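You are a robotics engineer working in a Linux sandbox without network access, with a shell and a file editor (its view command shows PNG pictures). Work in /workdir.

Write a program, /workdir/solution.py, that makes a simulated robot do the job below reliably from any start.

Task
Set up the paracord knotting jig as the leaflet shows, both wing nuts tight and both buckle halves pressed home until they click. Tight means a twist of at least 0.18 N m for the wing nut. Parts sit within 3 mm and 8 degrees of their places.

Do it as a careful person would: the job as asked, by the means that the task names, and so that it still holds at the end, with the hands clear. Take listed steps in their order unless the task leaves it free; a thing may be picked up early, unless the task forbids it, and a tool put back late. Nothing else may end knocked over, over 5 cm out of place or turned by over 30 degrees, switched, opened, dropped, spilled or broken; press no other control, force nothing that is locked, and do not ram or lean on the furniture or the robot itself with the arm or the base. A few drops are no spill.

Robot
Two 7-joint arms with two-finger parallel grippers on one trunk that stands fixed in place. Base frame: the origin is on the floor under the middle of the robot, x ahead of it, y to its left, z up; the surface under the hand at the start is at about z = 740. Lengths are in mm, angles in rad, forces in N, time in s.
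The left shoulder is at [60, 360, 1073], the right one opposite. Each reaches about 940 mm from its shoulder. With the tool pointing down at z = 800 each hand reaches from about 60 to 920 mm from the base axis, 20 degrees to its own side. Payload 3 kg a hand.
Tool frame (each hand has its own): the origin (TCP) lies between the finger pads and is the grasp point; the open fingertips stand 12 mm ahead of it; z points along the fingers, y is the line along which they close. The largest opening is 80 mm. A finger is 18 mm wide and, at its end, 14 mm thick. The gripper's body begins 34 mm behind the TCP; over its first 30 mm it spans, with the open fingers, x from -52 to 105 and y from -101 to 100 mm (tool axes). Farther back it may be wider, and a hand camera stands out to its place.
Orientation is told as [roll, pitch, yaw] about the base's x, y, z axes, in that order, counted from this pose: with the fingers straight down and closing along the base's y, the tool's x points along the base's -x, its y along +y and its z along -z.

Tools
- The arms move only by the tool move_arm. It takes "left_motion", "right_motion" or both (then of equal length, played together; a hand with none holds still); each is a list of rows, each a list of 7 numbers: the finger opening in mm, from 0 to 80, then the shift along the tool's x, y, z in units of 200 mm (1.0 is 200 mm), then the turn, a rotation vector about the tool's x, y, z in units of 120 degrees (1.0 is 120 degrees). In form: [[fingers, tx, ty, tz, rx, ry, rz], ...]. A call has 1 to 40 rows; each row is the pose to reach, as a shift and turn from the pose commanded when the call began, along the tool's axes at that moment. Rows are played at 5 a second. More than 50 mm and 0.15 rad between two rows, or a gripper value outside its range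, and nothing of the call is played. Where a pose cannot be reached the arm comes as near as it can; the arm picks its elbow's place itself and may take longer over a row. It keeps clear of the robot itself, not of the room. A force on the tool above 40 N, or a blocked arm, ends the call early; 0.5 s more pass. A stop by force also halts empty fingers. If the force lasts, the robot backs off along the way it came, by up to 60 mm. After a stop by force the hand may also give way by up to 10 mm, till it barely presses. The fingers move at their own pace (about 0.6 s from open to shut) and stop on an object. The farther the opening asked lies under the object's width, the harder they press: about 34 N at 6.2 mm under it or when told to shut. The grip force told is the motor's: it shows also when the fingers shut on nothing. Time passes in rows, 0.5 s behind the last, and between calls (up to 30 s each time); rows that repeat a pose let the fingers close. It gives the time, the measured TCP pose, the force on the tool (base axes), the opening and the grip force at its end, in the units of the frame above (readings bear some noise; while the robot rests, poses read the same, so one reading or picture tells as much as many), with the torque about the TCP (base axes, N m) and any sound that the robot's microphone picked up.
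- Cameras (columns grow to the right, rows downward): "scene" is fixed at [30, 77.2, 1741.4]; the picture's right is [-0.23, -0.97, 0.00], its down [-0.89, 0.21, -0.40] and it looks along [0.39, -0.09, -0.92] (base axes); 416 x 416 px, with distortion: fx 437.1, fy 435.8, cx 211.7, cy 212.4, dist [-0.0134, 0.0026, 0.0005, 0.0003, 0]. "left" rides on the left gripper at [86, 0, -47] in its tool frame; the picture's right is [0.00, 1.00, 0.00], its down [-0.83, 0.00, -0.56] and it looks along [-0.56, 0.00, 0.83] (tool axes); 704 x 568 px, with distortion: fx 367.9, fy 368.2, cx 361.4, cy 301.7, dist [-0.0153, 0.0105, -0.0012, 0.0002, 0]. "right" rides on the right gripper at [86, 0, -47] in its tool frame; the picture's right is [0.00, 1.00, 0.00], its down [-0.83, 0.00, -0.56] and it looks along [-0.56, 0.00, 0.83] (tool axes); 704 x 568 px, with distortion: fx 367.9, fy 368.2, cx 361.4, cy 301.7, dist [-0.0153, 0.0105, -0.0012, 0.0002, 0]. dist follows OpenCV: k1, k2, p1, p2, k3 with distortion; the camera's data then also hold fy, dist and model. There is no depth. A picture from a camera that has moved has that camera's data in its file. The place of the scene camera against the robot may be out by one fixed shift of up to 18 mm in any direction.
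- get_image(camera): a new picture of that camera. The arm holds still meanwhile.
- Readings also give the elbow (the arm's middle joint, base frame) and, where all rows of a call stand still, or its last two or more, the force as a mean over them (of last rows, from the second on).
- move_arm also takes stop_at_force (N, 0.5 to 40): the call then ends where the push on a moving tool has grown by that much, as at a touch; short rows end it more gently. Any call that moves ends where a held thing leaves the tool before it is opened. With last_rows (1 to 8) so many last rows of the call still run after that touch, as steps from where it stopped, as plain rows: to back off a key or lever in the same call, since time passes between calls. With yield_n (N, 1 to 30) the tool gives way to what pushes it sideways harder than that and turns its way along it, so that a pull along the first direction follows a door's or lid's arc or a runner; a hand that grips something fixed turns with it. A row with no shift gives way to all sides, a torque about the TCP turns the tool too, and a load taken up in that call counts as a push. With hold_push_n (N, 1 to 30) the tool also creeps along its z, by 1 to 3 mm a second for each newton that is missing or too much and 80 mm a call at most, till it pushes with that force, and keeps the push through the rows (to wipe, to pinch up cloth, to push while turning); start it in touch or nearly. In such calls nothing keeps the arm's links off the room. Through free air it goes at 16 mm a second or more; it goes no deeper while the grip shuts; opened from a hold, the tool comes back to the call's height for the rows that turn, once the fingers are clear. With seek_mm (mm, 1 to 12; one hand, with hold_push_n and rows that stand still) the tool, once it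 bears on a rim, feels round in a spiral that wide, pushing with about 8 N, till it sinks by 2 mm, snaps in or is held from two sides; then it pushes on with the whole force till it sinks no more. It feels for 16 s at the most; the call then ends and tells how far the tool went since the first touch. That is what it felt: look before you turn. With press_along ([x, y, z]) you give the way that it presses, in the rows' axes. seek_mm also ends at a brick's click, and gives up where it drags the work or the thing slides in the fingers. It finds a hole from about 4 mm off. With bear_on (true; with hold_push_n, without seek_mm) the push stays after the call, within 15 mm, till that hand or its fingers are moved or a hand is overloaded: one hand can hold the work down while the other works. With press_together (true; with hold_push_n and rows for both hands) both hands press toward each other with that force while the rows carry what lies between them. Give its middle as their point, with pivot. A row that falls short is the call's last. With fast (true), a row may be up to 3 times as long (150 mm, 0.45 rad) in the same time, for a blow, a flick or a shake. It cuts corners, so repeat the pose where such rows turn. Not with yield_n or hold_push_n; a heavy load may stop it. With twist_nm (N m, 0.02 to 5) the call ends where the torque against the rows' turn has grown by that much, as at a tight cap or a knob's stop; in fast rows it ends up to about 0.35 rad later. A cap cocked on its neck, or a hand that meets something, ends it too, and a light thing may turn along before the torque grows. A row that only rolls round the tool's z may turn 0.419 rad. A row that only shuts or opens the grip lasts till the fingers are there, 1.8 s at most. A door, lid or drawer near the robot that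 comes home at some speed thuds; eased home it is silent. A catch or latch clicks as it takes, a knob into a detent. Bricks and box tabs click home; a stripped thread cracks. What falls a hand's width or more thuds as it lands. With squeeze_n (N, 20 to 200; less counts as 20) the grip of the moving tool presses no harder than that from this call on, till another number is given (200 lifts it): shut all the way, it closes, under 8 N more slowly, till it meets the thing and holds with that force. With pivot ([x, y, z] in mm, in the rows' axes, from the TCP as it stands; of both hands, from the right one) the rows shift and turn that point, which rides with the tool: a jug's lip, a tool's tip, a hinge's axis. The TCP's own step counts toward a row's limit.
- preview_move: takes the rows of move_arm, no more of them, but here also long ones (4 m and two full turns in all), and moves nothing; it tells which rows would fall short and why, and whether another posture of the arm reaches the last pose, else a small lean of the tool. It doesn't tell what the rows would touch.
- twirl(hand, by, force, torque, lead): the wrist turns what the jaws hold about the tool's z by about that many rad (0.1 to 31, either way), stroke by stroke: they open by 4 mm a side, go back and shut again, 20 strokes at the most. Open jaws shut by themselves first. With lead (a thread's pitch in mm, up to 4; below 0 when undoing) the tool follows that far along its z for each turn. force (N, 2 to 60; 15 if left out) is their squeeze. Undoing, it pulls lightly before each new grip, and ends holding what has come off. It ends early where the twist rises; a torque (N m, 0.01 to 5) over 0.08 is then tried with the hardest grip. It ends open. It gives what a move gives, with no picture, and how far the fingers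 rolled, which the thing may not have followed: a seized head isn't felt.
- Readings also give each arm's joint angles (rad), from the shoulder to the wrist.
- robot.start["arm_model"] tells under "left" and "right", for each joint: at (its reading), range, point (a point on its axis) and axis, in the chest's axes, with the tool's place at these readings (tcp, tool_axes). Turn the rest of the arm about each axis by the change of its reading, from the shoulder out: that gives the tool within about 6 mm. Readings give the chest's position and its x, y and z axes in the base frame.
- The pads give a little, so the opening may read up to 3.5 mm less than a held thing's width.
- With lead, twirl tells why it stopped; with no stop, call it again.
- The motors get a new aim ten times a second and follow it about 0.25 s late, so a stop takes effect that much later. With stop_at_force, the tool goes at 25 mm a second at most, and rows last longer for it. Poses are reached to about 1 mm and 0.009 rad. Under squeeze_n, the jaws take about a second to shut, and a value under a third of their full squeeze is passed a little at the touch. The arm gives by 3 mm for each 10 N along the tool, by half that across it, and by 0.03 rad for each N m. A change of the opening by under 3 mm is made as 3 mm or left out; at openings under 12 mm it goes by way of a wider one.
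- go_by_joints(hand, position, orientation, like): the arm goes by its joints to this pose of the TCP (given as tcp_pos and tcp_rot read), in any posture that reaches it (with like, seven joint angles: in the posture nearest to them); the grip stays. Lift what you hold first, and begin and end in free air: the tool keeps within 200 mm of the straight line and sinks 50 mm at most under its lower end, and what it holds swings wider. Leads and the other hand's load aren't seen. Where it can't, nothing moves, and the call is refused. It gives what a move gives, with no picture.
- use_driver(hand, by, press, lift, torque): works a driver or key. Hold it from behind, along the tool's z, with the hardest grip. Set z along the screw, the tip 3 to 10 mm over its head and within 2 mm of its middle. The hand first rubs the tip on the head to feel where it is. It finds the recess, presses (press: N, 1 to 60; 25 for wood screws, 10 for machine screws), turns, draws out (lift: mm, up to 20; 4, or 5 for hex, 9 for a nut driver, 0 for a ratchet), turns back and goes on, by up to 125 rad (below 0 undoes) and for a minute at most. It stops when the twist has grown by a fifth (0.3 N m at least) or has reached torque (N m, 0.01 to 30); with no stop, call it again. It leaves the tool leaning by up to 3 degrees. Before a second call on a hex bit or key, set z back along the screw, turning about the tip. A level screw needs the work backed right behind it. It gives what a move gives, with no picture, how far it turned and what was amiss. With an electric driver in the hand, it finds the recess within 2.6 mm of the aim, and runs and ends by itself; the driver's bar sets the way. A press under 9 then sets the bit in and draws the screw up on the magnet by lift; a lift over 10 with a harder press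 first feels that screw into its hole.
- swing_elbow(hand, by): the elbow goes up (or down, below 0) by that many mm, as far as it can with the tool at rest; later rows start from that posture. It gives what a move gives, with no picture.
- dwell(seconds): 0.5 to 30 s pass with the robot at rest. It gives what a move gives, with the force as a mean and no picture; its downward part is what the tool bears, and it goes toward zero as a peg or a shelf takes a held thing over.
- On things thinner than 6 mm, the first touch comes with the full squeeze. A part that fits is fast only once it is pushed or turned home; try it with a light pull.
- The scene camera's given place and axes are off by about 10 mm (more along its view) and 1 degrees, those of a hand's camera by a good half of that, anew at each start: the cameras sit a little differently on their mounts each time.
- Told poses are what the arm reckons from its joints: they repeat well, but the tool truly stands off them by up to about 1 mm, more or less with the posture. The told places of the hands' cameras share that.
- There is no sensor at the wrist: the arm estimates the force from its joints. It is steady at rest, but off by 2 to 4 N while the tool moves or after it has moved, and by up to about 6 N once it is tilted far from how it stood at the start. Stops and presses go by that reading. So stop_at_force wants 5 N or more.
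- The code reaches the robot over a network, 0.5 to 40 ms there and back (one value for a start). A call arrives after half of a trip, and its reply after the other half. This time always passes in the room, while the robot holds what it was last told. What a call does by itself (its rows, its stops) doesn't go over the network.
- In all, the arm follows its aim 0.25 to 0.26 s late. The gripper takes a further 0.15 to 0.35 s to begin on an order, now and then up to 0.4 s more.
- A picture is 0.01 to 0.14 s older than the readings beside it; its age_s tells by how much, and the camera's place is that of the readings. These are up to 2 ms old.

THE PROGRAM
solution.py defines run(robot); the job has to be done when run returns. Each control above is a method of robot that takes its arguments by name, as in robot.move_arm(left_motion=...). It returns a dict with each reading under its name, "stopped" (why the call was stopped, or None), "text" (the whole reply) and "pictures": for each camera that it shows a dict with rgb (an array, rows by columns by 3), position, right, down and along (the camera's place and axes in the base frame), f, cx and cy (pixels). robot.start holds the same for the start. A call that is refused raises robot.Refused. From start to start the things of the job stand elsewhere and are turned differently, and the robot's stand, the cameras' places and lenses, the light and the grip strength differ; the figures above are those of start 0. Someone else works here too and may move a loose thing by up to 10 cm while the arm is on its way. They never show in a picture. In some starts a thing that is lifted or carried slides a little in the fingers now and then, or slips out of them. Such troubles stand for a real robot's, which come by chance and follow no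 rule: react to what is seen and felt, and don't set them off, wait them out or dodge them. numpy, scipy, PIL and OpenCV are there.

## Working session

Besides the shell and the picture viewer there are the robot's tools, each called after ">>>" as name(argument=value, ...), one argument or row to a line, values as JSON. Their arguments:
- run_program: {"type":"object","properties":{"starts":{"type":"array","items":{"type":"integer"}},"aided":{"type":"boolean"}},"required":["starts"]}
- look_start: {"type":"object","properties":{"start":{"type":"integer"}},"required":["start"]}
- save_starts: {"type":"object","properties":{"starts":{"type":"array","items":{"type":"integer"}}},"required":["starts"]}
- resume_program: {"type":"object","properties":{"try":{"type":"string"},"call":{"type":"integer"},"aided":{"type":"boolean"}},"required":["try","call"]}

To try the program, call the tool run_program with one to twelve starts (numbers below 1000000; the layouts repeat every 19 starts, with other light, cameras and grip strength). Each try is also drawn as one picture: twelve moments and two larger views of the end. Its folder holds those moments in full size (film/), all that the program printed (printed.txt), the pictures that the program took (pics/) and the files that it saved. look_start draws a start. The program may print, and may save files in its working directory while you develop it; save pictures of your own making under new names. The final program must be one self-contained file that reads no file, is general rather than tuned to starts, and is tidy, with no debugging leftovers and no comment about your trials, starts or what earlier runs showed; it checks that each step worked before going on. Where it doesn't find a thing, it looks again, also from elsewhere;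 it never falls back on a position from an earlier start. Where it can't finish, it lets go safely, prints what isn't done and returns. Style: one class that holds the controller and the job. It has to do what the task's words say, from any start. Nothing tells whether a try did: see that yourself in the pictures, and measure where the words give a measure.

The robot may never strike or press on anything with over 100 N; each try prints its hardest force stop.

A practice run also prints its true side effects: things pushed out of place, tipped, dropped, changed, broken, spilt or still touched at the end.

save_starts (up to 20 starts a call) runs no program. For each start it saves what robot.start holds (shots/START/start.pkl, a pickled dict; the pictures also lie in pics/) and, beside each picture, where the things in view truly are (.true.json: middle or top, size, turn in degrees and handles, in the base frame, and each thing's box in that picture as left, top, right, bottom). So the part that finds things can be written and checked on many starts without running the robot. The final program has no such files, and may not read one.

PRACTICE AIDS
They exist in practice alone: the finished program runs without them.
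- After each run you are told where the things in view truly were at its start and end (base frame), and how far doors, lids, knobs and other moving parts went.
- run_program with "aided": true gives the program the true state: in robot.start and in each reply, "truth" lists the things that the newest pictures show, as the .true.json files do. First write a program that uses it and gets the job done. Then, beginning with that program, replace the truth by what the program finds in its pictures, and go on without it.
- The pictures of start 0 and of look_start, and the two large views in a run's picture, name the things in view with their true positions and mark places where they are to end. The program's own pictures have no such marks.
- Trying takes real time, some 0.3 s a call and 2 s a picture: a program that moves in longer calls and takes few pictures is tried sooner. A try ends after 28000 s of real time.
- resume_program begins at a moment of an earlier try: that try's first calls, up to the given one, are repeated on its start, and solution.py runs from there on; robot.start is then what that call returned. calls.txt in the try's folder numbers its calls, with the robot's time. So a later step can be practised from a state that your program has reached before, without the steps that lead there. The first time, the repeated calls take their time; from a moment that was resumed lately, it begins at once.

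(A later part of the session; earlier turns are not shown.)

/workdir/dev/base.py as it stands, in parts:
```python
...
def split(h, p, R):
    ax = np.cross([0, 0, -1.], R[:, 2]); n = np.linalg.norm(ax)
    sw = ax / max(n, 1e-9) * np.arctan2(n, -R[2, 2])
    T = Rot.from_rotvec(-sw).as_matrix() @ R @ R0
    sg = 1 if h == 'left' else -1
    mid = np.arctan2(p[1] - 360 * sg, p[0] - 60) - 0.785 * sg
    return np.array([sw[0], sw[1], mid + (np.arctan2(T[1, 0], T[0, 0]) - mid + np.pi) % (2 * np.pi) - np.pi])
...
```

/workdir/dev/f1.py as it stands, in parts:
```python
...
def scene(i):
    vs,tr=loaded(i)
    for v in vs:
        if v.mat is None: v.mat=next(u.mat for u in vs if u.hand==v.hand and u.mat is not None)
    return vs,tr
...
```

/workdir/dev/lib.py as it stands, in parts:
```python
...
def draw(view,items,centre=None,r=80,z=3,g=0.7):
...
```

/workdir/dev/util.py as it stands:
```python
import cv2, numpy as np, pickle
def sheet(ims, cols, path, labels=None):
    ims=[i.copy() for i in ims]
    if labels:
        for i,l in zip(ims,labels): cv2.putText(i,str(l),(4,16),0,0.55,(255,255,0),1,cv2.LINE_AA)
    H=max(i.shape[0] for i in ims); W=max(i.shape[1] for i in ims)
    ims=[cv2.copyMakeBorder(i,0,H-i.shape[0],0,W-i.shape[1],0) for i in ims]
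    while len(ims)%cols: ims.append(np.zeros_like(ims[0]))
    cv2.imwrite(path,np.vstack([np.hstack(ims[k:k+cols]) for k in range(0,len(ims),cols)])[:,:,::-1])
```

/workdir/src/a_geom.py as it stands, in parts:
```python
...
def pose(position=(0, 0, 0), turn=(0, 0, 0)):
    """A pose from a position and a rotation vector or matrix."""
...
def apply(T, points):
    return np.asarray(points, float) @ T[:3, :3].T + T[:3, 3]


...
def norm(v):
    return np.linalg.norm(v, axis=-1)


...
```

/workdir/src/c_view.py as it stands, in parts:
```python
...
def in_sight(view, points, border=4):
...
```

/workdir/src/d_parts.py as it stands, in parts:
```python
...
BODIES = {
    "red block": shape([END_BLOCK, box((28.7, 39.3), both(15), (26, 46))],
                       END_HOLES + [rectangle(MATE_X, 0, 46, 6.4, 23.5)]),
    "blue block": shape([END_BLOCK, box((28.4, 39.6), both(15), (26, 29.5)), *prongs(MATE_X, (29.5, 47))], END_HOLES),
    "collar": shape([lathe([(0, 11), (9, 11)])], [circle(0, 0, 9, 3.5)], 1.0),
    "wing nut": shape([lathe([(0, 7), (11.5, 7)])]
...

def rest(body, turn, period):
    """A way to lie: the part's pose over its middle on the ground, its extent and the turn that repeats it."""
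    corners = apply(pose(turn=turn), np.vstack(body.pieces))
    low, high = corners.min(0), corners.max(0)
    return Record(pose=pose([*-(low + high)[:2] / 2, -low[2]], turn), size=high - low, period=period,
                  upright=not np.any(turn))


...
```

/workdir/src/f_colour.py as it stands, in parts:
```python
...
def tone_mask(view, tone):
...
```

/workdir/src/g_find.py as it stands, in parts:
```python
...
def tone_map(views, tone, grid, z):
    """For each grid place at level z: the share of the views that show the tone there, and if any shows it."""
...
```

```bash
cd /workdir && cat src/g_find.py dev/lib.py dev/f1.py dev/f2.py
```

```text
# ---------------------------------------------------------------- finding things

def clear_mask(view):
    """Where nothing that is known blocks the view."""
    mask = np.ones(view.image.shape[:2], np.float32)
    for body, T in view.blockers:
        for piece in body.pieces:
            pixels = project(view, apply(T, piece)).clip(-3000, 3000).astype(np.int32)
            cv2.fillConvexPoly(mask, cv2.convexHull(pixels), 0.0)
    mask[[0, -1]] = mask[:, [0, -1]] = 0
    return mask


def make_grid(low, high, step):
    xs, ys = (np.arange(a, b, step) for a, b in zip(low, high))
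    return Record(places=np.dstack(np.meshgrid(xs, ys)), step=step, size=(len(xs), len(ys)))


def tone_map(views, tone, grid, z):
    """For each grid place at level z: the share of the views that show the tone there, and if any shows it."""
    votes, seen = np.zeros((2, *grid.size[::-1]), np.float32)
    for view in views:
        if view.fields.get("blockers") != len(view.blockers):
            view.fields.update(blockers=len(view.blockers), clear=clear_mask(view))
        back = inverse(view.camera)
        warp = view.lens @ np.column_stack([back[:3, :2] * grid.step, apply(back, [*grid.places[0, 0], z])])
        depth = apply(back, np.dstack([grid.places, np.full(votes.shape, z)]))[..., 2] if warp[2, :2].any() else 1
        shown, clear = (cv2.warpPerspective(mask, warp, grid.size, flags=cv2.INTER_LINEAR | cv2.WARP_INVERSE_MAP)
                        for mask in (tone_mask(view, tone), view.fields["clear"]))
        votes += shown * clear * (depth > 0)
        seen += clear * (depth > 0)
    return votes / np.maximum(seen, 0.5), seen > 0.5


def inside(T, half, places):
    """Which places lie over the rectangle with this pose and half size."""
    return (abs((places[..., :2] - T[:2, 3]) @ T[:2, :2]) < half).all(-1)


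def patch_filter(size, band, yaw, step):
    """Weighs a turned rectangle against the band around it."""
    reach = int((norm(np.array(size)) / 2 + band) / step) + 1
    x, y = np.meshgrid(*[np.arange(-reach, reach + 1) * step] * 2)
    out = np.maximum(abs(x * np.cos(yaw) + y * np.sin(yaw)) - size[0] / 2, abs(y * np.cos(yaw) - x * np.sin(yaw)) - size[1] / 2)
    inner, outer = out <= 0, (out > 0) & (out <= band)
    return (inner / inner.sum() - outer / outer.sum()).astype(np.float32)


def find_patches(share, grid, size, band, yaws, count, allowed=1.0):
    """The best places (score, x, y, yaw) for a rectangle of one tone, each at least its width from the others."""
    scores = np.array([cv2.filter2D(share, -1, patch_filter(size, band, yaw, grid.step), borderType=0) for yaw in yaws])
    best, found = scores.max(0) * allowed, []
    for _ in range(count):
        at = np.unravel_index(best.argmax(), best.shape)
        found.append((best[at], *grid.places[at], yaws[scores[:, at[0], at[1]].argmax()]))
        best[inside(flat(*found[-1][1:3], 0, found[-1][3]), np.maximum(size, 13) * 0.9, grid.places)] = 0
    return found


def backing(views, body, T):
    """How well the edges of all views bear out the pose."""
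    hits, shares = np.array([support(view, body, T) for view in views]).T
    return (hits * shares).sum() / max(shares.sum(), 0.8)


def find_slabs(views, body, tone, grid, z, size):
    """The board or the racks: (backing, pose) of the likeliest places, best first."""
    share, seen = tone_map(views, tone, grid, z)
    share = np.where(seen, (share + 1 - tone_map(views, "mat", grid, z)[0]) / 2, 0.4).astype(np.float32)
    results = []
    for _, x, y, yaw in find_patches(share, grid, size, 14, np.arange(45) * np.pi / 45, 4):
        view = max(views, key=lambda v: support(v, body, flat(x, y, z, yaw))[1])
        fits = []
        for turn in (0, np.pi):
            tries = sweep(view, body, [flat(x, y, z, yaw + turn + d) for d in np.arange(-3, 4) * 0.02], 14, blur=1.5)
            fits += [refine(views, body, T, T, [4, 4, 0, 0, 0, 0.03]) for _, T in tries[:1]]
        results += sorted([(backing(views, body, T), T) for T in fits], key=lambda r: -r[0])[:1]
    return sorted(results, key=lambda r: -r[0])


def find_leaflet(views, grid, z):
    """The leaflet's pose, from the part of the mat that its stand covers."""
    covered = (tone_map(views, "mat", grid, z)[0] < 0.1).astype(np.float32)
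    guesses = [flat(x, y, z, yaw) @ pose((-50, 0, 0))
               for _, x, y, yaw in find_patches(covered, grid, (100, 424), 12, np.arange(-10, 11) * 0.02, 3)]
    fits = [refine(views, LEAFLET, T, T, [5, 8, 0, 0, 0, 0.02], (8, 6, 4, 3, 2)) for T in guesses]
    return max(fits, key=lambda T: backing(views, LEAFLET, T))


def likeness(views, kind, T):
    """How much the views show a part of this kind at this pose: by its edges and by its colour."""
    points, shown, seen = apply(T, kind.core), 0.0, 0
    for view in views:
        visible = points[in_sight(view, points)]
        if len(visible):
            shown += sample(tone_mask(view, kind.tone), project(view, visible)).sum()
            seen += len(visible)
    return backing(views, kind.body, T) * min(1.0, 0.3 + 2 * shown / max(seen, 1))


def lay(views, kind, way, x, y, z, yaws, span):
    """The best fit of a part that lies this way near the place."""
    poses = [flat(x, y, z, yaw) @ way.pose for yaw in yaws]
    views = [v for v in views if in_sight(v, apply(poses[0], kind.core)).mean() > 0.3]
    best = Record(kind=kind, score=0.0, pose=poses[0], way=way)
    ranked = sorted(views, key=lambda v: norm(v.camera[:3, 3] - (x, y, z)) / in_sight(v, apply(poses[0], kind.core)).mean() ** 2)
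    for view in ranked[:2]:
        for _, T in sweep(view, kind.body, poses, span)[:2]:
            middle = pose(apply(T, kind.core).mean(0))
            T = refine(views, kind.body, T, middle, [3, 3, 0.3, 0, 0, 0.1 * (way.period > 0)], (3, 2, 1.5, 1.5))
            score = likeness(views, kind, T)
            if score > best.score:
                best.score, best.pose = score, T
    return best


def find_parts(views, kind, grid, table, slabs):
    """Candidates for parts of one kind, on the table or on the slabs (pose, half size, has seats)."""
    found = []
    for way in kind.rests:
        levels = [(table, ~np.any([inside(T, half, grid.places) for T, half, _ in slabs], axis=0))]
        levels += [(T[2, 3] - kind.seat * (seats and way.upright), inside(T, half, grid.places)) for T, half, seats in slabs]
        spots = []
        for z in {round(z) for z, _ in levels}:
            allowed = np.any([where for level, where in levels if round(level) == z], axis=0)
            share = np.mean([tone_map(views, kind.tone, grid, z + way.size[2] * f)[0] for f in (0.6, 0.9)], axis=0)
            yaws = np.arange(0, min(way.period, np.pi), np.pi / 12) if way.period else [0.0]
            patches = find_patches(share, grid, way.size[:2] * 0.9, 7, yaws, kind.count + 2, allowed)
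            spots += [(*patch, z) for patch in patches]
        for score, x, y, yaw, z in sorted(spots, reverse=True)[:kind.count + 2]:
            if score > 0.08:
                yaws = yaw + np.arange(0, way.period, np.pi / 18) if way.period else [0.0]
                found.append(lay(views, kind, way, x, y, z, yaws, 7))
                found[-1].patch = score
    return found


import sys,glob,pickle,json,time
sys.path.insert(0,'/workdir/dev')
from util import sheet
for _f in sorted(glob.glob('/workdir/src/[a-z]_*.py')): exec(compile(open(_f).read(),_f,'exec'))
np.set_printoptions(precision=2,suppress=True,linewidth=170)
def data(i): return pickle.load(open(glob.glob(f'/workdir/runs/00[789]_start{i}/log.pkl')[0],'rb'))
def tool_of(r,h): return pose(r[h+'_tcp_pos'],Rotation.from_euler('xyz',r[h+'_tcp_rot']).as_matrix()@TOOL_DOWN)
def u8(im,g=0.7): return (255*(np.clip(im,0,255)/255.)**g).astype(np.uint8)
def draw(view,items,centre=None,r=80,z=3,g=0.7):
    if centre is None: c=np.array([352,284]); x0,y0,w,h=0,0,704,568
    else:
        c=project(view,np.array(centre,float)); x0,y0,w,h=int(c[0]-r),int(c[1]-r),2*r,2*r
    M=np.array([[z,0,-x0*z],[0,z,-y0*z]],float)
    im=cv2.warpAffine(u8(view.image,g),M,(int(w*z),int(h*z)),flags=cv2.INTER_CUBIC)
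    for k,(b,T) in enumerate(items):
        l=outline(view,b,T)
        if l is None: continue
        for p in l.pixels: cv2.circle(im,tuple((((p-[x0,y0])*z)*8).round().astype(int)),6,[(0,255,255),(255,0,255),(255,255,0)][k%3],-1,cv2.LINE_AA,3)
    return np.ascontiguousarray(im[::-1,::-1])
def top_view(view, frame, half, scale):
    xs, ys = (np.arange(-h, h + scale / 2, scale) for h in half)
    points = apply(frame, np.dstack([*np.meshgrid(xs, ys), np.zeros((len(ys), len(xs)))]))
    return sample(view.image, project(view, points)), points
def ortho(view,F,half,sc=0.15,tick=5,g=0.6):
    im,_=top_view(view,F,half,sc); im=np.ascontiguousarray(u8(im,g)[::-1]); ov=im.copy()
    for ax in (0,1):
        for t in range(-int(half[ax]//tick)*tick,int(half[ax])+1,tick):
            c=(255,255,0) if t==0 else (0,255,255)
            if ax==0: p=int(round((t+half[0])/sc)); cv2.line(ov,(p,0),(p,9999),c,1); cv2.putText(im,str(t),(p-8,im.shape[0]-3),0,0.33,(255,255,255)) if t%(2*tick)==0 else 0
            else: p=int(round((half[1]-t)/sc)); cv2.line(ov,(0,p),(9999,p),c,1); cv2.putText(im,str(t),(0,p+3),0,0.33,(255,255,255)) if t%(2*tick)==0 else 0
    return cv2.addWeighted(im,0.8,ov,0.2,0)
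from scipy.spatial import cKDTree
def icp(P,free,build,reaches=(4,3,2,1.5,1.5),prior={},quiet=False):
    """build(P)->list of (view,body,T); generic parameter fit (dev only)."""
    P=dict(P); P0=dict(P)
    for reach in reaches:
        items=build(P); meas=[]
        for v,b,T in items:
            l=outline(v,b,T)
            if l is None: meas.append(None); continue
            o,s=find_edges(v,l,reach); meas.append((l,o,s))
        J=[]
        for k in free:
            h=0.002 if k.startswith('a') else 0.1
            Q=dict(P); Q[k]+=h; col=[]
            for (v,b,T),m in zip(build(Q),meas):
                if m is None: continue
                l=m[0]; px=project(v,apply(T,b.points)); 
                # match: same orientation, nearest in 3D
                b3=np.hstack([apply(T,b.points),b.along@T[:3,:3].T*0]); 
                tg=unit(project(v,apply(T,b.points+0.5*b.along))-px)
                key=lambda p,t: np.hstack([p,3*np.column_stack([t[:,0]**2-t[:,1]**2,2*t[:,0]*t[:,1]])])
                d,i=cKDTree(key(b3[:,:3],tg)).query(key(l.points,l.tangent))
                n=tg[i][:,::-1]*[1,-1]; n*=np.sign((n*l.normal).sum(1))[:,None]
                col.append(np.where(d<2,((px[i]-l.pixels)*n).sum(1)/h,0))
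            J.append(np.concatenate(col))
        J=np.array(J).T
        o=np.concatenate([m[1] for m in meas if m]); s=np.concatenate([m[2] for m in meas if m]); w=np.concatenate([m[0].weight for m in meas if m])
        sig=np.array([prior.get(k,0.05 if k.startswith('a') else 5.) for k in free]); dr=np.array([P[k]-P0[k] for k in free])
        st=np.zeros(len(free))
        for wd in (2,1.3,1):
            t=w*edge_trust(o-J@st,s,reach*wd); A=J.T*t@J+np.diag(1/sig**2)
            st=np.linalg.solve(A,J.T@(t*o)-dr/sig**2)
        for k,d in zip(free,st): P[k]+=d
    r=o-J@st; sd=np.sqrt(np.diag(np.linalg.inv(A)))
    if not quiet: print('rms',np.sqrt(np.average(r**2,weights=t)).round(3),'trust',(t.sum()/w.sum()).round(2),' '.join(f'{k}={P[k]:.4f}' if k.startswith('a') else f'{k}={P[k]:.2f}±{e:.2f}' for k,e in zip(free,sd)))
    return P
NOM=pose((86,0,-47),np.array([[0,1,0],[-0.8268,0,-0.5624],[-0.5624,0,0.8268]]).T); NOM=pose(NOM[:3,3],turn_of(NOM))
def shots_of(D,h):
    """views with rigid tool poses (old datasets had unsettled readings)"""
    E=[e for e in D if e[1]==h]; vs=[make_view(e[3],told_pose(e[3])) for e in E]
    off=np.mean([(v.told@inverse(NOM))[:3,3]-e[2][h+'_tcp_pos'] for v,e in zip(vs,E)],0)
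    for v,e in zip(vs,E):
        v.told=moved(v.told,-off); v.camera=v.told; v.tool=v.told@inverse(NOM); v.w=e[2][h+'_gripper_width']; v.tag=e[0]
        v.truth=(e[4]['things'] if isinstance(e[4],dict) else e[4]) if len(e)>4 else None
    return vs
def truth_of(D):
    out=[]
    for e in D:
        for t in (e[4]['things'] if isinstance(e[4],dict) else e[4]):
            if not any(o['name']==t['name'] and norm(np.array(o['centre'])-t['centre'])<3 for o in out): out.append(t)
    return out
def loaded(i):
    C=pickle.load(open('/workdir/dev/cal19.pkl','rb')); D=data(i); out=[]
    for h in ('left','right'):
        for v in shots_of(D,h):
            v.camera=v.told@C[i,h][0]; v.hand=h; v.opening=v.w; v.blockers=[(finger_cover(v.w),v.tool)]; v.board=C[i,h][1]; v.mat=mat_colour(v.image); out.append(v)
    return out,truth_of(D)
exec(open('dev/lib.py').read())
def scene(i):
    vs,tr=loaded(i)
    for v in vs:
        if v.mat is None: v.mat=next(u.mat for u in vs if u.hand==v.hand and u.mat is not None)
    return vs,tr
if __name__=='__main__':
  out={}; ims=[]
  for i in range(19):
    vs,tr=scene(i); t0=time.time(); B=vs[0].board
    sv=[v for v in vs if v.tag in('over','survey')]
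    R=find_slabs(sv,RACK,'dark wood',make_grid(B[:2,3]-(330,520),B[:2,3]+(260,520),4),760,(210,96))
    Lf=find_leaflet(vs,make_grid(B[:2,3]+(40,-400),B[:2,3]+(300,400),3),740)
    print(i,'racks',[(round(s,2),(T[:2,3]-B[:2,3]).round().tolist(),round(yaw_of(T),2)) for s,T in R[:3]],'leaf',(Lf[:2,3]-B[:2,3]).round(),round(yaw_of(Lf),3),round(backing(vs,LEAFLET,Lf),2))
    out[i]=([T for s,T in R[:2]],Lf)
    if i in(0,14): ims+=[draw(v,[(LEAFLET,Lf)],None,z=1) for v in (vs[2],vs[8],vs[-1])]
  pickle.dump(out,open('dev/racks.pkl','wb')); sheet(ims,3,'dev/v/a.png')
exec(open('dev/f1.py').read().split("if __name__")[0])
NAMES={'red end block':'red block','blue end block':'blue block','nylon collar':'collar','rod block':'rod block','knotting rod':'rod','cord peg':'peg','core ball':'ball','rod spacer':'spacer','lacing fid':'fid','pronged buckle':'orange buckle'}
RL=pickle.load(open('dev/racks.pkl','rb'))
def survey(i):
    vs,tr=scene(i); B=vs[0].board; racks,Lf=RL[i]
    sv=[v for v in vs if v.tag in('over','survey')]
    for v in sv: v.blockers.append((LEAFLET,Lf))
    slabs=[(B,(200,55),False)]+[(T,(105,48),True) for T in racks]
    g=make_grid(B[:2,3]-(300,490),B[:2,3]+(230,470),2)
    return sv,tr,{n:find_parts(sv,k,g,740,slabs) for n,k in KINDS.items()}
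def mid(c): return apply(c.pose@inverse(c.way.pose),(0,0,c.way.size[2]/2))
if __name__=='__main__':
  for i in map(int,sys.argv[1:]):
    t0=time.time(); sv,tr,F=survey(i); line=[]
    for n,cs in F.items():
        T=[np.array(t['centre']) for t in tr if NAMES.get(t['name'])==n]; cs.sort(key=lambda c:-c.score); out=[]
        for c in cs[:KINDS[n].count+2]:
            d=min([norm(t-mid(c)) for t in T],default=None)
            out.append(f"{int(c.score*100)}{'' if c.way.upright else 'L'}{'?' if d is None else '' if d<3 else 'x' if d>12 else '~'}")
        line.append(n[:5]+' '+','.join(out))
    print(i,'|'.join(line),round(time.time()-t0),flush=True)
    pickle.dump({n:[(c.score,c.pose,c.way.upright,c.patch) for c in cs] for n,cs in F.items()},open(f'dev/v/F{i}.pkl','wb'))
```

```bash
cd /workdir && cat dev/base.py dev/e5.py dev/util.py; ls runs/008_start2 runs/008_start2/pics | head -50; cat dev/e4.py | head -80
```

```text
import numpy as np, cv2, pickle, time
from scipy.spatial.transform import Rotation as Rot
R0 = np.diag([-1., 1., -1.])
def rpy2R(r): return Rot.from_euler('xyz', r).as_matrix() @ R0
def R2rpy(R): return Rot.from_matrix(R @ R0).as_euler('xyz')
def down(yaw=0., pitch=0., roll=0.): return rpy2R([roll, pitch, yaw])
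CAMP = np.array([86., 0, -47]); CAMA = np.array([-0.5624, 0, 0.8268])
def join(a): return Rot.from_rotvec([a[0], a[1], 0]).as_matrix() @ down(a[2])
def split(h, p, R):
    ax = np.cross([0, 0, -1.], R[:, 2]); n = np.linalg.norm(ax)
    sw = ax / max(n, 1e-9) * np.arctan2(n, -R[2, 2])
    T = Rot.from_rotvec(-sw).as_matrix() @ R @ R0
    sg = 1 if h == 'left' else -1
    mid = np.arctan2(p[1] - 360 * sg, p[0] - 60) - 0.785 * sg
    return np.array([sw[0], sw[1], mid + (np.arctan2(T[1, 0], T[0, 0]) - mid + np.pi) % (2 * np.pi) - np.pi])
class X:
    def __init__(s, robot):
        s.r = robot; s.last = robot.start; s.cmd = {}; s.g = {}; s.log = []
        for h in ('left', 'right'):
            s.cmd[h] = s.meas(h); s.g[h] = s.last[h + '_gripper_width']
    def meas(s, h): return np.array(s.last[h + '_tcp_pos'], float), rpy2R(s.last[h + '_tcp_rot'])
    def rows(s, h, poses, g):
        p0, Ra = s.cmd[h]
        return [[float(g)] + list(map(float, Ra.T @ (p - p0) / 200)) + list(map(float, Rot.from_matrix(Ra.T @ R).as_rotvec() / np.radians(120))) for p, R in poses]
    def go(s, h, p=None, R=None, g=None, step=45, rstep=0.14, hold=0, **kw):
        p0, Ra = s.cmd[h]
        p = p0 if p is None else np.array(p, float); R = Ra if R is None else R
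        g = s.g[h] if g is None else g
        a, b = split(h, p0, Ra), split(h, p, R)
        n = max(1, int(np.ceil(np.linalg.norm(p - p0) / step)), int(np.ceil(np.linalg.norm(b - a) / rstep)))
        poses = [(p0 + (p - p0) * k / n, join(a + (b - a) * k / n)) for k in range(1, n + 1)] + [(p, R)] * hold
        while poses:
            part, poses = poses[:40], poses[40:]
            s.last = s.r.move_arm(**{h + '_motion': s.rows(h, part, g)}, **kw)
            s.g[h] = g; s.cmd[h] = part[-1]
            if np.linalg.norm(s.meas(h)[0] - part[-1][0]) > 6 and not s.last['stopped']: print('SHORT', h, part[-1][0].round(), s.meas(h)[0], s.last[h+'_joint angles'])
            if s.last['stopped'] or np.linalg.norm(s.meas(h)[0] - part[-1][0]) > 6 or 'hold_push_n' in kw or 'yield_n' in kw:
                s.cmd[h] = s.meas(h); break
        return s.last
    def show(s, h, tag=''):
        l = s.last; p, R = s.meas(h)
        print(tag, 't', l['time_s'], h, l[h+'_tcp_pos'], l[h+'_tcp_rot'], 'err', np.round(p - s.cmd[h][0], 1), 'F', l[h+'_contact_force'], 'T', l[h+'_wrist_torque'], 'w', l[h+'_gripper_width'], l[h+'_gripper_force'], 'stop', l['stopped'])
    def pic(s, c, tag=''):
        r = s.r.get_image(camera=c)
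        s.log.append((tag, c, r)); return r
    def look(s, h, target, dist, R):
        cam = np.array(target, float) - dist * (R @ CAMA)
        return s.go(h, cam - R @ CAMP, R)
    def save(s, name='log.pkl'): pickle.dump(s.log, open(name, 'wb'))
def run(robot):
    x=X(robot); h='right'
    def rel(r,p):
        R=rpy2R(r[h+'_tcp_rot']); return (R.T@(np.array(p['position'])-r[h+'_tcp_pos'])).round(2)
    for p,R in (((500,-80,900),down(0)),((450,-150,880),down(.8)),((560,-100,880),down(-.8,.5)),((400,-300,900),down(0,.5)),((400,-300,860),down(0,.5)),((410,-300,860),down(0,.5))):
        a=x.go(h,p,R); r1=robot.get_image(camera=h); p1=r1['pictures'][h]
        b=robot.dwell(seconds=0.5); p2=robot.get_image(camera=h)['pictures'][h]; c=robot.dwell(seconds=2); p3=robot.get_image(camera=h)['pictures'][h]
        print(p,[(r['time_s'],r[h+'_tcp_pos']) for r in (a,b,c)],r1.get('time_s'),p1['age_s'])
        print('   ',rel(a,p1),rel(b,p2),rel(c,p3),'|',p1['position'],p2['position'],p3['position'])
import cv2, numpy as np, pickle
def sheet(ims, cols, path, labels=None):
    ims=[i.copy() for i in ims]
    if labels:
        for i,l in zip(ims,labels): cv2.putText(i,str(l),(4,16),0,0.55,(255,255,0),1,cv2.LINE_AA)
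    H=max(i.shape[0] for i in ims); W=max(i.shape[1] for i in ims)
    ims=[cv2.copyMakeBorder(i,0,H-i.shape[0],0,W-i.shape[1],0) for i in ims]
    while len(ims)%cols: ims.append(np.zeros_like(ims[0]))
    cv2.imwrite(path,np.vstack([np.hstack(ims[k:k+cols]) for k in range(0,len(ims),cols)])[:,:,::-1])
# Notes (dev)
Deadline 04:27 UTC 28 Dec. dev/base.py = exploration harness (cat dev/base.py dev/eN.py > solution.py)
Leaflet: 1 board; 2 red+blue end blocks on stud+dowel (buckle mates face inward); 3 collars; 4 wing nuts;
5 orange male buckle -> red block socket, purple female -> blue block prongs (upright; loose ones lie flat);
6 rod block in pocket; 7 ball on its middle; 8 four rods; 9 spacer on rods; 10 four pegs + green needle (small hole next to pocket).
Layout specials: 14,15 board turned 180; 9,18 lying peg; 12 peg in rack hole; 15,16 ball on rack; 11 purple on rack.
Board identical in all layouts (checked to 0.1mm). calibrate() in src/e_hand.py works on all 38 hands with 3 views (yaw 0, .8 + pitch .55; fingers OPEN); dev/cal19.pkl; loaded(i) gives calibrated views.
runs/008_start2:
calls.txt
film
film.png
log.pkl
pics
printed.txt
solution.py

runs/008_start2/pics:
000_left.json
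000_left.png
000_right.json
000_right.png
000_scene.json
000_scene.png
003_left.json
003_left.png
004_right.json
004_right.png
010_left.json
010_left.png
013_left.json
013_left.png
015_left.json
015_left.png
018_left.json
018_left.png
020_left.json
020_left.png
022_left.json
022_left.png
025_left.json
025_left.png
027_left.json
027_left.png
032_right.json
032_right.png
034_right.json
034_right.png
037_right.json
037_right.png
039_right.json
039_right.png
041_right.json
041_right.png
044_right.json
044_right.png
046_right.json
046_right.png
def run(robot):
    x = X(robot)
    def P(h, tag):
        r = robot.get_image(camera=h); x.log.append((tag, h, {k:v for k,v in x.last.items() if k not in ('pictures','truth','text')}, r['pictures'][h], r.get('truth')))
    tr = robot.start['truth']
    things = tr if isinstance(tr, list) else [t for v in tr.values() for t in (v if isinstance(v, list) else v['things'])]
    b = np.array([t for t in things if t['name']=='jig board'][0]['centre']); bx, by = b[:2]
    for h, s in (('left',1),('right',-1)):
        x.go(h, [450, 25+s*190, 1080], down(0,0.42), g=80)
    for h in ('left','right'): P(h,'over')
    for h, s in (('left',1),('right',-1)):
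        x.go(h, [380, s*400, 1050], down(0,0.0))
    for h, s in (('left',1),('right',-1)):
        x.go(h, [bx-30, by+s*70, 950], down())
        for yaw, pitch, dy, g in ((0,0,70,80),(0.8,0.0,70,80),(-0.8,0,70,0),(0,0.55,-50,0),(0,0.55,130,80)):
            R=down(yaw,pitch); t=np.array([bx,by+s*dy,760])+ -220*(R@CAMA)-R@CAMP
            x.go(h,t,R,g=g,hold=2); P(h,'cal')
        for dx,dy in ((-150,0 if s>0 else -50),(-150,s*300),(70,s*320)):
            x.go(h,[bx+dx-20,by+dy,960],down(0,0.42),g=80); P(h,'survey')
        x.last=robot.go_by_joints(hand=h,position=[380,s*400,1050],orientation=[0,0,0],like=[0,-0.6,0,2.6,0,1.0,0]); x.cmd[h]=(np.array([380,s*400,1050.]),down())
    x.save()
```

View /workdir/start0/pics/000_scene.png

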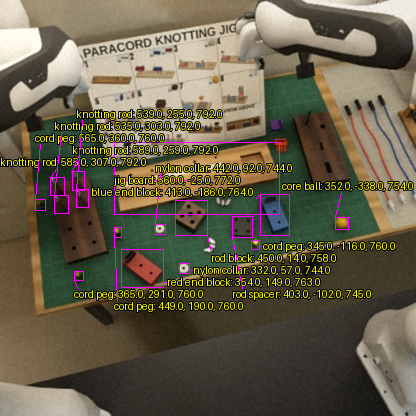

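```bash
cd /workdir && cat > dev/t1.py <<'E'
exec(open('dev/f2.py').read().split("if __name__=='__main__':\n  for")[0])
vs,tr=scene(0)
for t in tr: print({k:v for k,v in t.items() if k!='box'})
for v in vs: print(v.tag,v.hand,v.tool[:3,3].round(),v.mat)
E
python dev/t1.py
```

```text
{'name': 'jig board', 'centre': [560.0, -25.0, 772.0], 'size': [400.0, 110.0, 64.0], 'yaw': -90.0, 'tilt': 0, 'foot_top_z': [740.0, 804.0]}
{'name': 'red end block', 'centre': [354.0, 149.0, 763.0], 'size': [88.0, 40.0, 46.0], 'yaw': 40.0, 'tilt': 0, 'foot_top_z': [740.0, 786.0]}
{'name': 'nylon collar', 'centre': [442.0, 92.0, 744.0], 'size': [22.0, 22.0, 9.0], 'yaw': 72.0, 'tilt': 0, 'foot_top_z': [740.0, 749.0]}
{'name': 'blue end block', 'centre': [413.0, -186.0, 764.0], 'size': [88.0, 40.0, 48.0], 'yaw': 4.0, 'tilt': 0, 'foot_top_z': [740.0, 788.0]}
{'name': 'nylon collar', 'centre': [332.0, 57.0, 744.0], 'size': [22.0, 22.0, 9.0], 'yaw': 97.0, 'tilt': 0, 'foot_top_z': [740.0, 749.0]}
{'name': 'rod block', 'centre': [450.0, 14.0, 758.0], 'size': [56.0, 56.0, 36.0], 'yaw': -136.0, 'tilt': 0, 'foot_top_z': [740.0, 776.0]}
{'name': 'knotting rod', 'centre': [585.0, 307.0, 792.0], 'size': [10.0, 10.0, 95.0], 'yaw': -85.0, 'tilt': 0, 'foot_top_z': [745.0, 840.0]}
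{'name': 'cord peg', 'centre': [365.0, 291.0, 760.0], 'size': [14.0, 14.0, 40.0], 'yaw': 89.0, 'tilt': 0, 'foot_top_z': [740.0, 780.0]}
{'name': 'knotting rod', 'centre': [589.0, 259.0, 792.0], 'size': [10.0, 10.0, 95.0], 'yaw': -85.0, 'tilt': 0, 'foot_top_z': [745.0, 840.0]}
{'name': 'cord peg', 'centre': [565.0, 360.0, 760.0], 'size': [14.0, 14.0, 40.0], 'yaw': -7.0, 'tilt': 0, 'foot_top_z': [740.0, 780.0]}
{'name': 'knotting rod', 'centre': [535.0, 303.0, 792.0], 'size': [10.0, 10.0, 95.0], 'yaw': -85.0, 'tilt': 0, 'foot_top_z': [745.0, 840.0]}
{'name': 'cord peg', 'centre': [449.0, 190.0, 760.0], 'size': [14.0, 14.0, 40.0], 'yaw': -49.0, 'tilt': 0, 'foot_top_z': [740.0, 780.0]}
{'name': 'knotting rod', 'centre': [539.0, 255.0, 792.0], 'size': [10.0, 10.0, 95.0], 'yaw': -85.0, 'tilt': 0, 'foot_top_z': [745.0, 840.0]}
{'name': 'cord peg', 'centre': [345.0, -116.0, 760.0], 'size': [14.0, 14.0, 40.0], 'yaw': 5.0, 'tilt': 0, 'foot_top_z': [740.0, 780.0]}
{'name': 'core ball', 'centre': [352.0, -338.0, 754.0], 'size': [29.0, 29.0, 29.0], 'yaw': -83.0, 'tilt': 0, 'foot_top_z': [740.0, 769.0]}
{'name': 'rod spacer', 'centre': [403.0, -102.0, 745.0], 'size': [50.0, 50.0, 10.0], 'yaw': 164.0, 'tilt': 0, 'foot_top_z': [740.0, 750.0]}
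over left [ 450.  215. 1080.] [39.5  66.49 46.89]
cal left [523.  44. 895.] [32.81 54.83 38.94]
cal left [534.  18. 895.] [31.17 54.03 38.1 ]
cal left [534.  72. 895.] [36.97 62.48 44.61]
cal left [598. -75. 894.] [52.5  84.27 60.81]
cal left [599. 105. 895.] [39.63 64.85 46.29]
survey left [390. -25. 960.] [43.84 72.77 52.29]
survey left [390. 275. 960.] [42.93 70.2  49.98]
survey left [610. 295. 961.] [45.48 75.89 53.82]
over right [ 450. -166. 1081.] [46.95 76.   53.07]
cal right [522. -95. 895.] [49.53 79.56 55.32]
cal right [ 534. -122.  895.] [45.13 71.98 50.  ]
cal right [534. -68. 895.] [38.63 63.45 44.14]
cal right [599.  25. 895.] [51.49 82.66 58.03]
cal right [ 598. -156.  895.] [48.93 78.62 54.33]
survey right [390. -76. 960.] [52.86 85.16 59.33]
survey right [ 390. -325.  960.] [52.89 83.89 58.98]
survey right [ 610. -346.  960.] [57.94 92.99 65.22]
```

```bash
cd /workdir && cat > dev/t2.py <<'E'
exec(open('dev/f2.py').read().split("if __name__=='__main__':\n  for")[0])
i=int(sys.argv[1]); vs,tr=scene(i)
sheet([draw(v,[],None,z=1) for v in vs if v.tag=='survey'],3,'dev/v/a.png')
E
python dev/t2.py 0
```

```text
(no output)
```

View /workdir/dev/v/a.png

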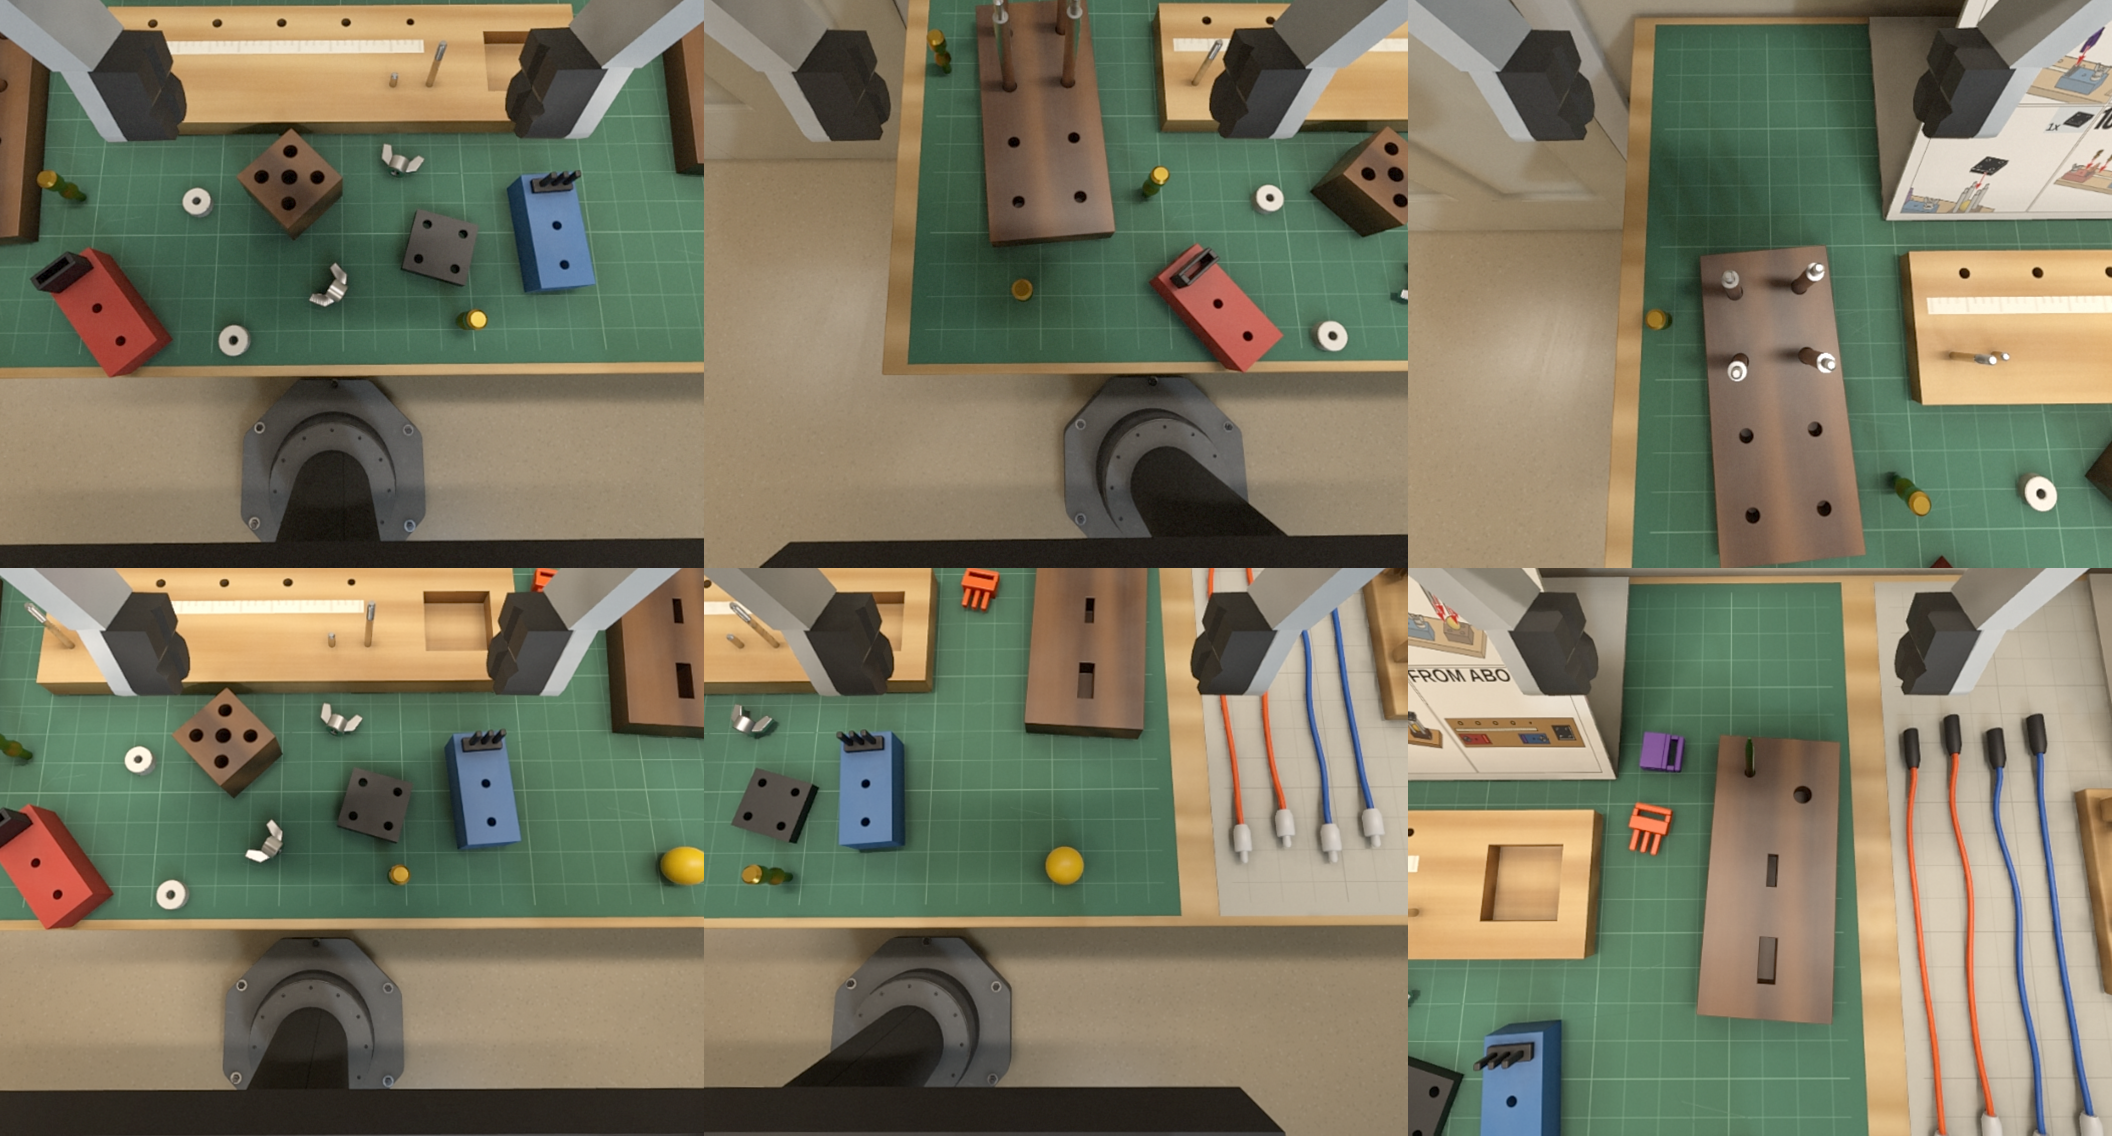

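```bash
cd /workdir && python - <<'E'
import re
p='src/d_parts.py'; s=open(p).read()
old=s[s.index('def rest(body'):]
new='''def rest(body, turn, period, level):
    """A way to lie: the part's pose over its middle on the ground, its extent and the turn that repeats it.

    Level is the height at which its colour shows best from above."""
    corners = apply(pose(turn=turn), np.vstack(body.pieces))
    low, high = corners.min(0), corners.max(0)
    return Record(pose=pose([*-(low + high)[:2] / 2, -low[2]], turn), size=high - low, period=period,
                  upright=not np.any(turn), level=level or 0.7 * (high - low)[2])


def make_kind(name, count, tone, level, period, lies=False, seat=0.0):
    """Seat is how deep the part stands in a rack."""
    body = BODIES[name]
    rests = [rest(body, Z * 0, period, level)] + [rest(body, Y * np.pi / 2, 2 * np.pi, None)] * lies
    core = np.vstack([0.55 * piece[::1 + len(piece) // 9] + 0.45 * piece.mean(0) for piece in body.pieces])
    return Record(name=name, count=count, tone=tone, body=body, rests=rests, period=period, seat=seat, core=core)


KINDS = {kind.name: kind for kind in [
    make_kind("red block", 1, "red", 22, 2 * np.pi),
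    make_kind("blue block", 1, "blue", 22, 2 * np.pi),
    make_kind("collar", 2, "white", 8, 0),
    make_kind("wing nut", 2, "steel", 14, np.pi, True),
    make_kind("orange buckle", 1, "red", 32, np.pi, True, 15),
    make_kind("purple buckle", 1, "purple", 27, np.pi, True, 15),
    make_kind("rod block", 1, "dark wood", 30, np.pi / 2),
    make_kind("ball", 1, "yellow", 17, 0),
    make_kind("rod", 4, "steel", 89, 0, True, 15),
    make_kind("spacer", 1, "black", 8, np.pi / 2),
    make_kind("peg", 4, "yellow", 37, 0, True, 15),
    make_kind("fid", 1, "green", 60, 0, True, 15),
]}


'''
open(p,'w').write(s.replace(old,new))
p='src/g_find.py'; s=open(p).read()
s=s.replace("share = np.mean([tone_map(views, kind.tone, grid, z + way.size[2] * f)[0] for f in (0.6, 0.9)], axis=0)","share = tone_map(views, kind.tone, grid, z + way.level)[0]")
s=s.replace("x, y, z, yaws, 7))","x, y, z, yaws, 10))").replace("found[-1].patch = score","found[-1].patch = (score, x, y, yaw)")
open(p,'w').write(s)
E
export OMP_NUM_THREADS=1 OPENBLAS_NUM_THREADS=1; (python dev/f2.py 0 2 4 6 > /tmp/a &  python dev/f2.py 1 3 5 9 > /tmp/b; wait; cat /tmp/a /tmp/b)
```

```text
0 red b 70,17x,16x|blue  52,18x,10x|colla 69,65,7x,5x|wing  34?,24?,13?,12L?|orang 66L?,37?,35?|purpl 65L?,36L?,30?|rod b 80,25x,18x|ball 56,26x,22x|rod 47,44Lx,39Lx,38Lx,35Lx,33Lx|space 69,21x,9x|peg 66,62,57,49,34x,33Lx|fid 55?,27L?,11L? 20
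2 red b 72,19x,18x|blue  50,15x|colla 74,71,15x,8x|wing  31?,28L?,28L?,25?|orang 70L?,35?,29L?|purpl 69L?,42?,41?|rod b 79,24x,12x|ball 76,33x,23x|rod 52Lx,46Lx,42Lx,40Lx,39Lx,34Lx|space 72,24x,9x|peg 60,59,57,54,43Lx,36Lx|fid 66?,29L?,28L? 21
4 red b 61,14x,11x|blue  53,19x,16x|colla 60,59,11x,8x|wing  30?,29L?,27L?,15L?|orang 63L?,20?,18L?|purpl 60L?,37?,36L?|rod b 68,24x,13x|ball 77,25x,22x|rod 46Lx,44Lx,38Lx,37Lx,33Lx,23Lx|space 73,23x,18x|peg 61,59,50,49Lx,49x,48x|fid 50?,36L?,35L? 22
6 red b 65,13x,8x|blue  50,19x,9x|colla 78,68,6x,2x|wing  20L?,18?,16?,12L?|orang 59L?,29?,23L?|purpl 62L?,38?,29?|rod b 70,12x,8x|ball 51,24x,21x|rod 45Lx,42Lx,36Lx,33Lx,31Lx,19Lx|space 65,20x,7x|peg 64,56,52,51,33x,28Lx|fid 55,15Lx,15x 18
1 red b 34~,21x,11x|blue  52,18x|colla 82,58,10x,9x|wing  24L?,18?,18?,15L?|orang 57L?,26L?,17?|purpl 56L?,30?,26?|rod b 60,20x,13x|ball 51,24x,21x|rod 40Lx,39Lx,37Lx,37Lx,30Lx,8x|space 56,15x,14x|peg 63,61,56,55,29Lx,26x|fid 54?,13L?,10? 24
3 red b 67,24x,15x|blue  59,22x,9x|colla 76,75,10x,9x|wing  33?,24?,23L?,17?|orang 65L?,50?,42?|purpl 67L?,36L?,33?|rod b 27x,19x,17x|ball 52,23x,21x|rod 49Lx,48Lx,39Lx,37Lx,33Lx,30Lx|space 73,22x,18x|peg 67,66,60,53,32~,30x|fid 47?,32L?,13L? 23
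5 red b 62,19x,14x|blue  59,24x,10x|colla 77,75,11x,8x|wing  26L?,19L?,17?,15?|orang 70L?,49?,26L?|purpl 66L?,35?,33?|rod b 79,14x,11x|ball 55,25x,25x|rod 45Lx,44Lx,43Lx,40Lx,38Lx,37Lx|space 74,26x,22x|peg 72,69,65,63,37Lx,36x|fid 63?,19L?,13? 20
9 red b 39~,19x,13x|blue  53,20x|colla 76,67,18x,8x|wing  32?,27?,27?,26L?|orang 66L,39x,24Lx|purpl 64L?,43L?,28?|rod b 22x,16x,11x|ball 64,29x,24x|rod 55,52,48,44Lx,44Lx,40Lx|space 75,25x,13x|peg 71,68,60,54L,39x,36Lx|fid 59,14Lx,10x 22
```

```bash
cd /workdir && cat > dev/t3.py <<'E'
exec(open('dev/f2.py').read().split("if __name__=='__main__':\n  for")[0])
ims=[]
name=sys.argv[1]; n=int(sys.argv[2])
for i in map(int,sys.argv[3:]):
    vs,tr=scene(i); sv=[v for v in vs if v.tag in('over','survey')]
    F=pickle.load(open(f'dev/v/F{i}.pkl','rb'))[name]
    for s,T,up,patch in sorted(F,key=lambda f:-f[3][0])[:n]:
        c=apply(T,KINDS[name].core).mean(0)
        v=min([v for v in sv if in_sight(v,c[None],20)[0]] or sv,key=lambda v:norm(v.camera[:3,3]-c))
        r=40 if 'block' not in name else 90
        im=draw(v,[(KINDS[name].body,T)],c,r=r,z=240/2/r); 
        m=Record(**vars(v)); m.image=np.dstack([tone_mask(v,KINDS[name].tone)]*3)*255; im2=draw(m,[],c,r=r,z=240/2/r)
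        cv2.putText(im,f'{i} {s:.2f} {"U" if up else "L"} p{patch[0]:.2f} d{norm(c[:2]-patch[1:3]):.0f}',(3,14),0,0.5,(255,255,0)); ims.append(np.vstack([im,im2]))
sheet(ims,8,'dev/v/a.png')
E
python dev/t3.py "wing nut" 4 0 2 4 6
```

```text
(no output)
```

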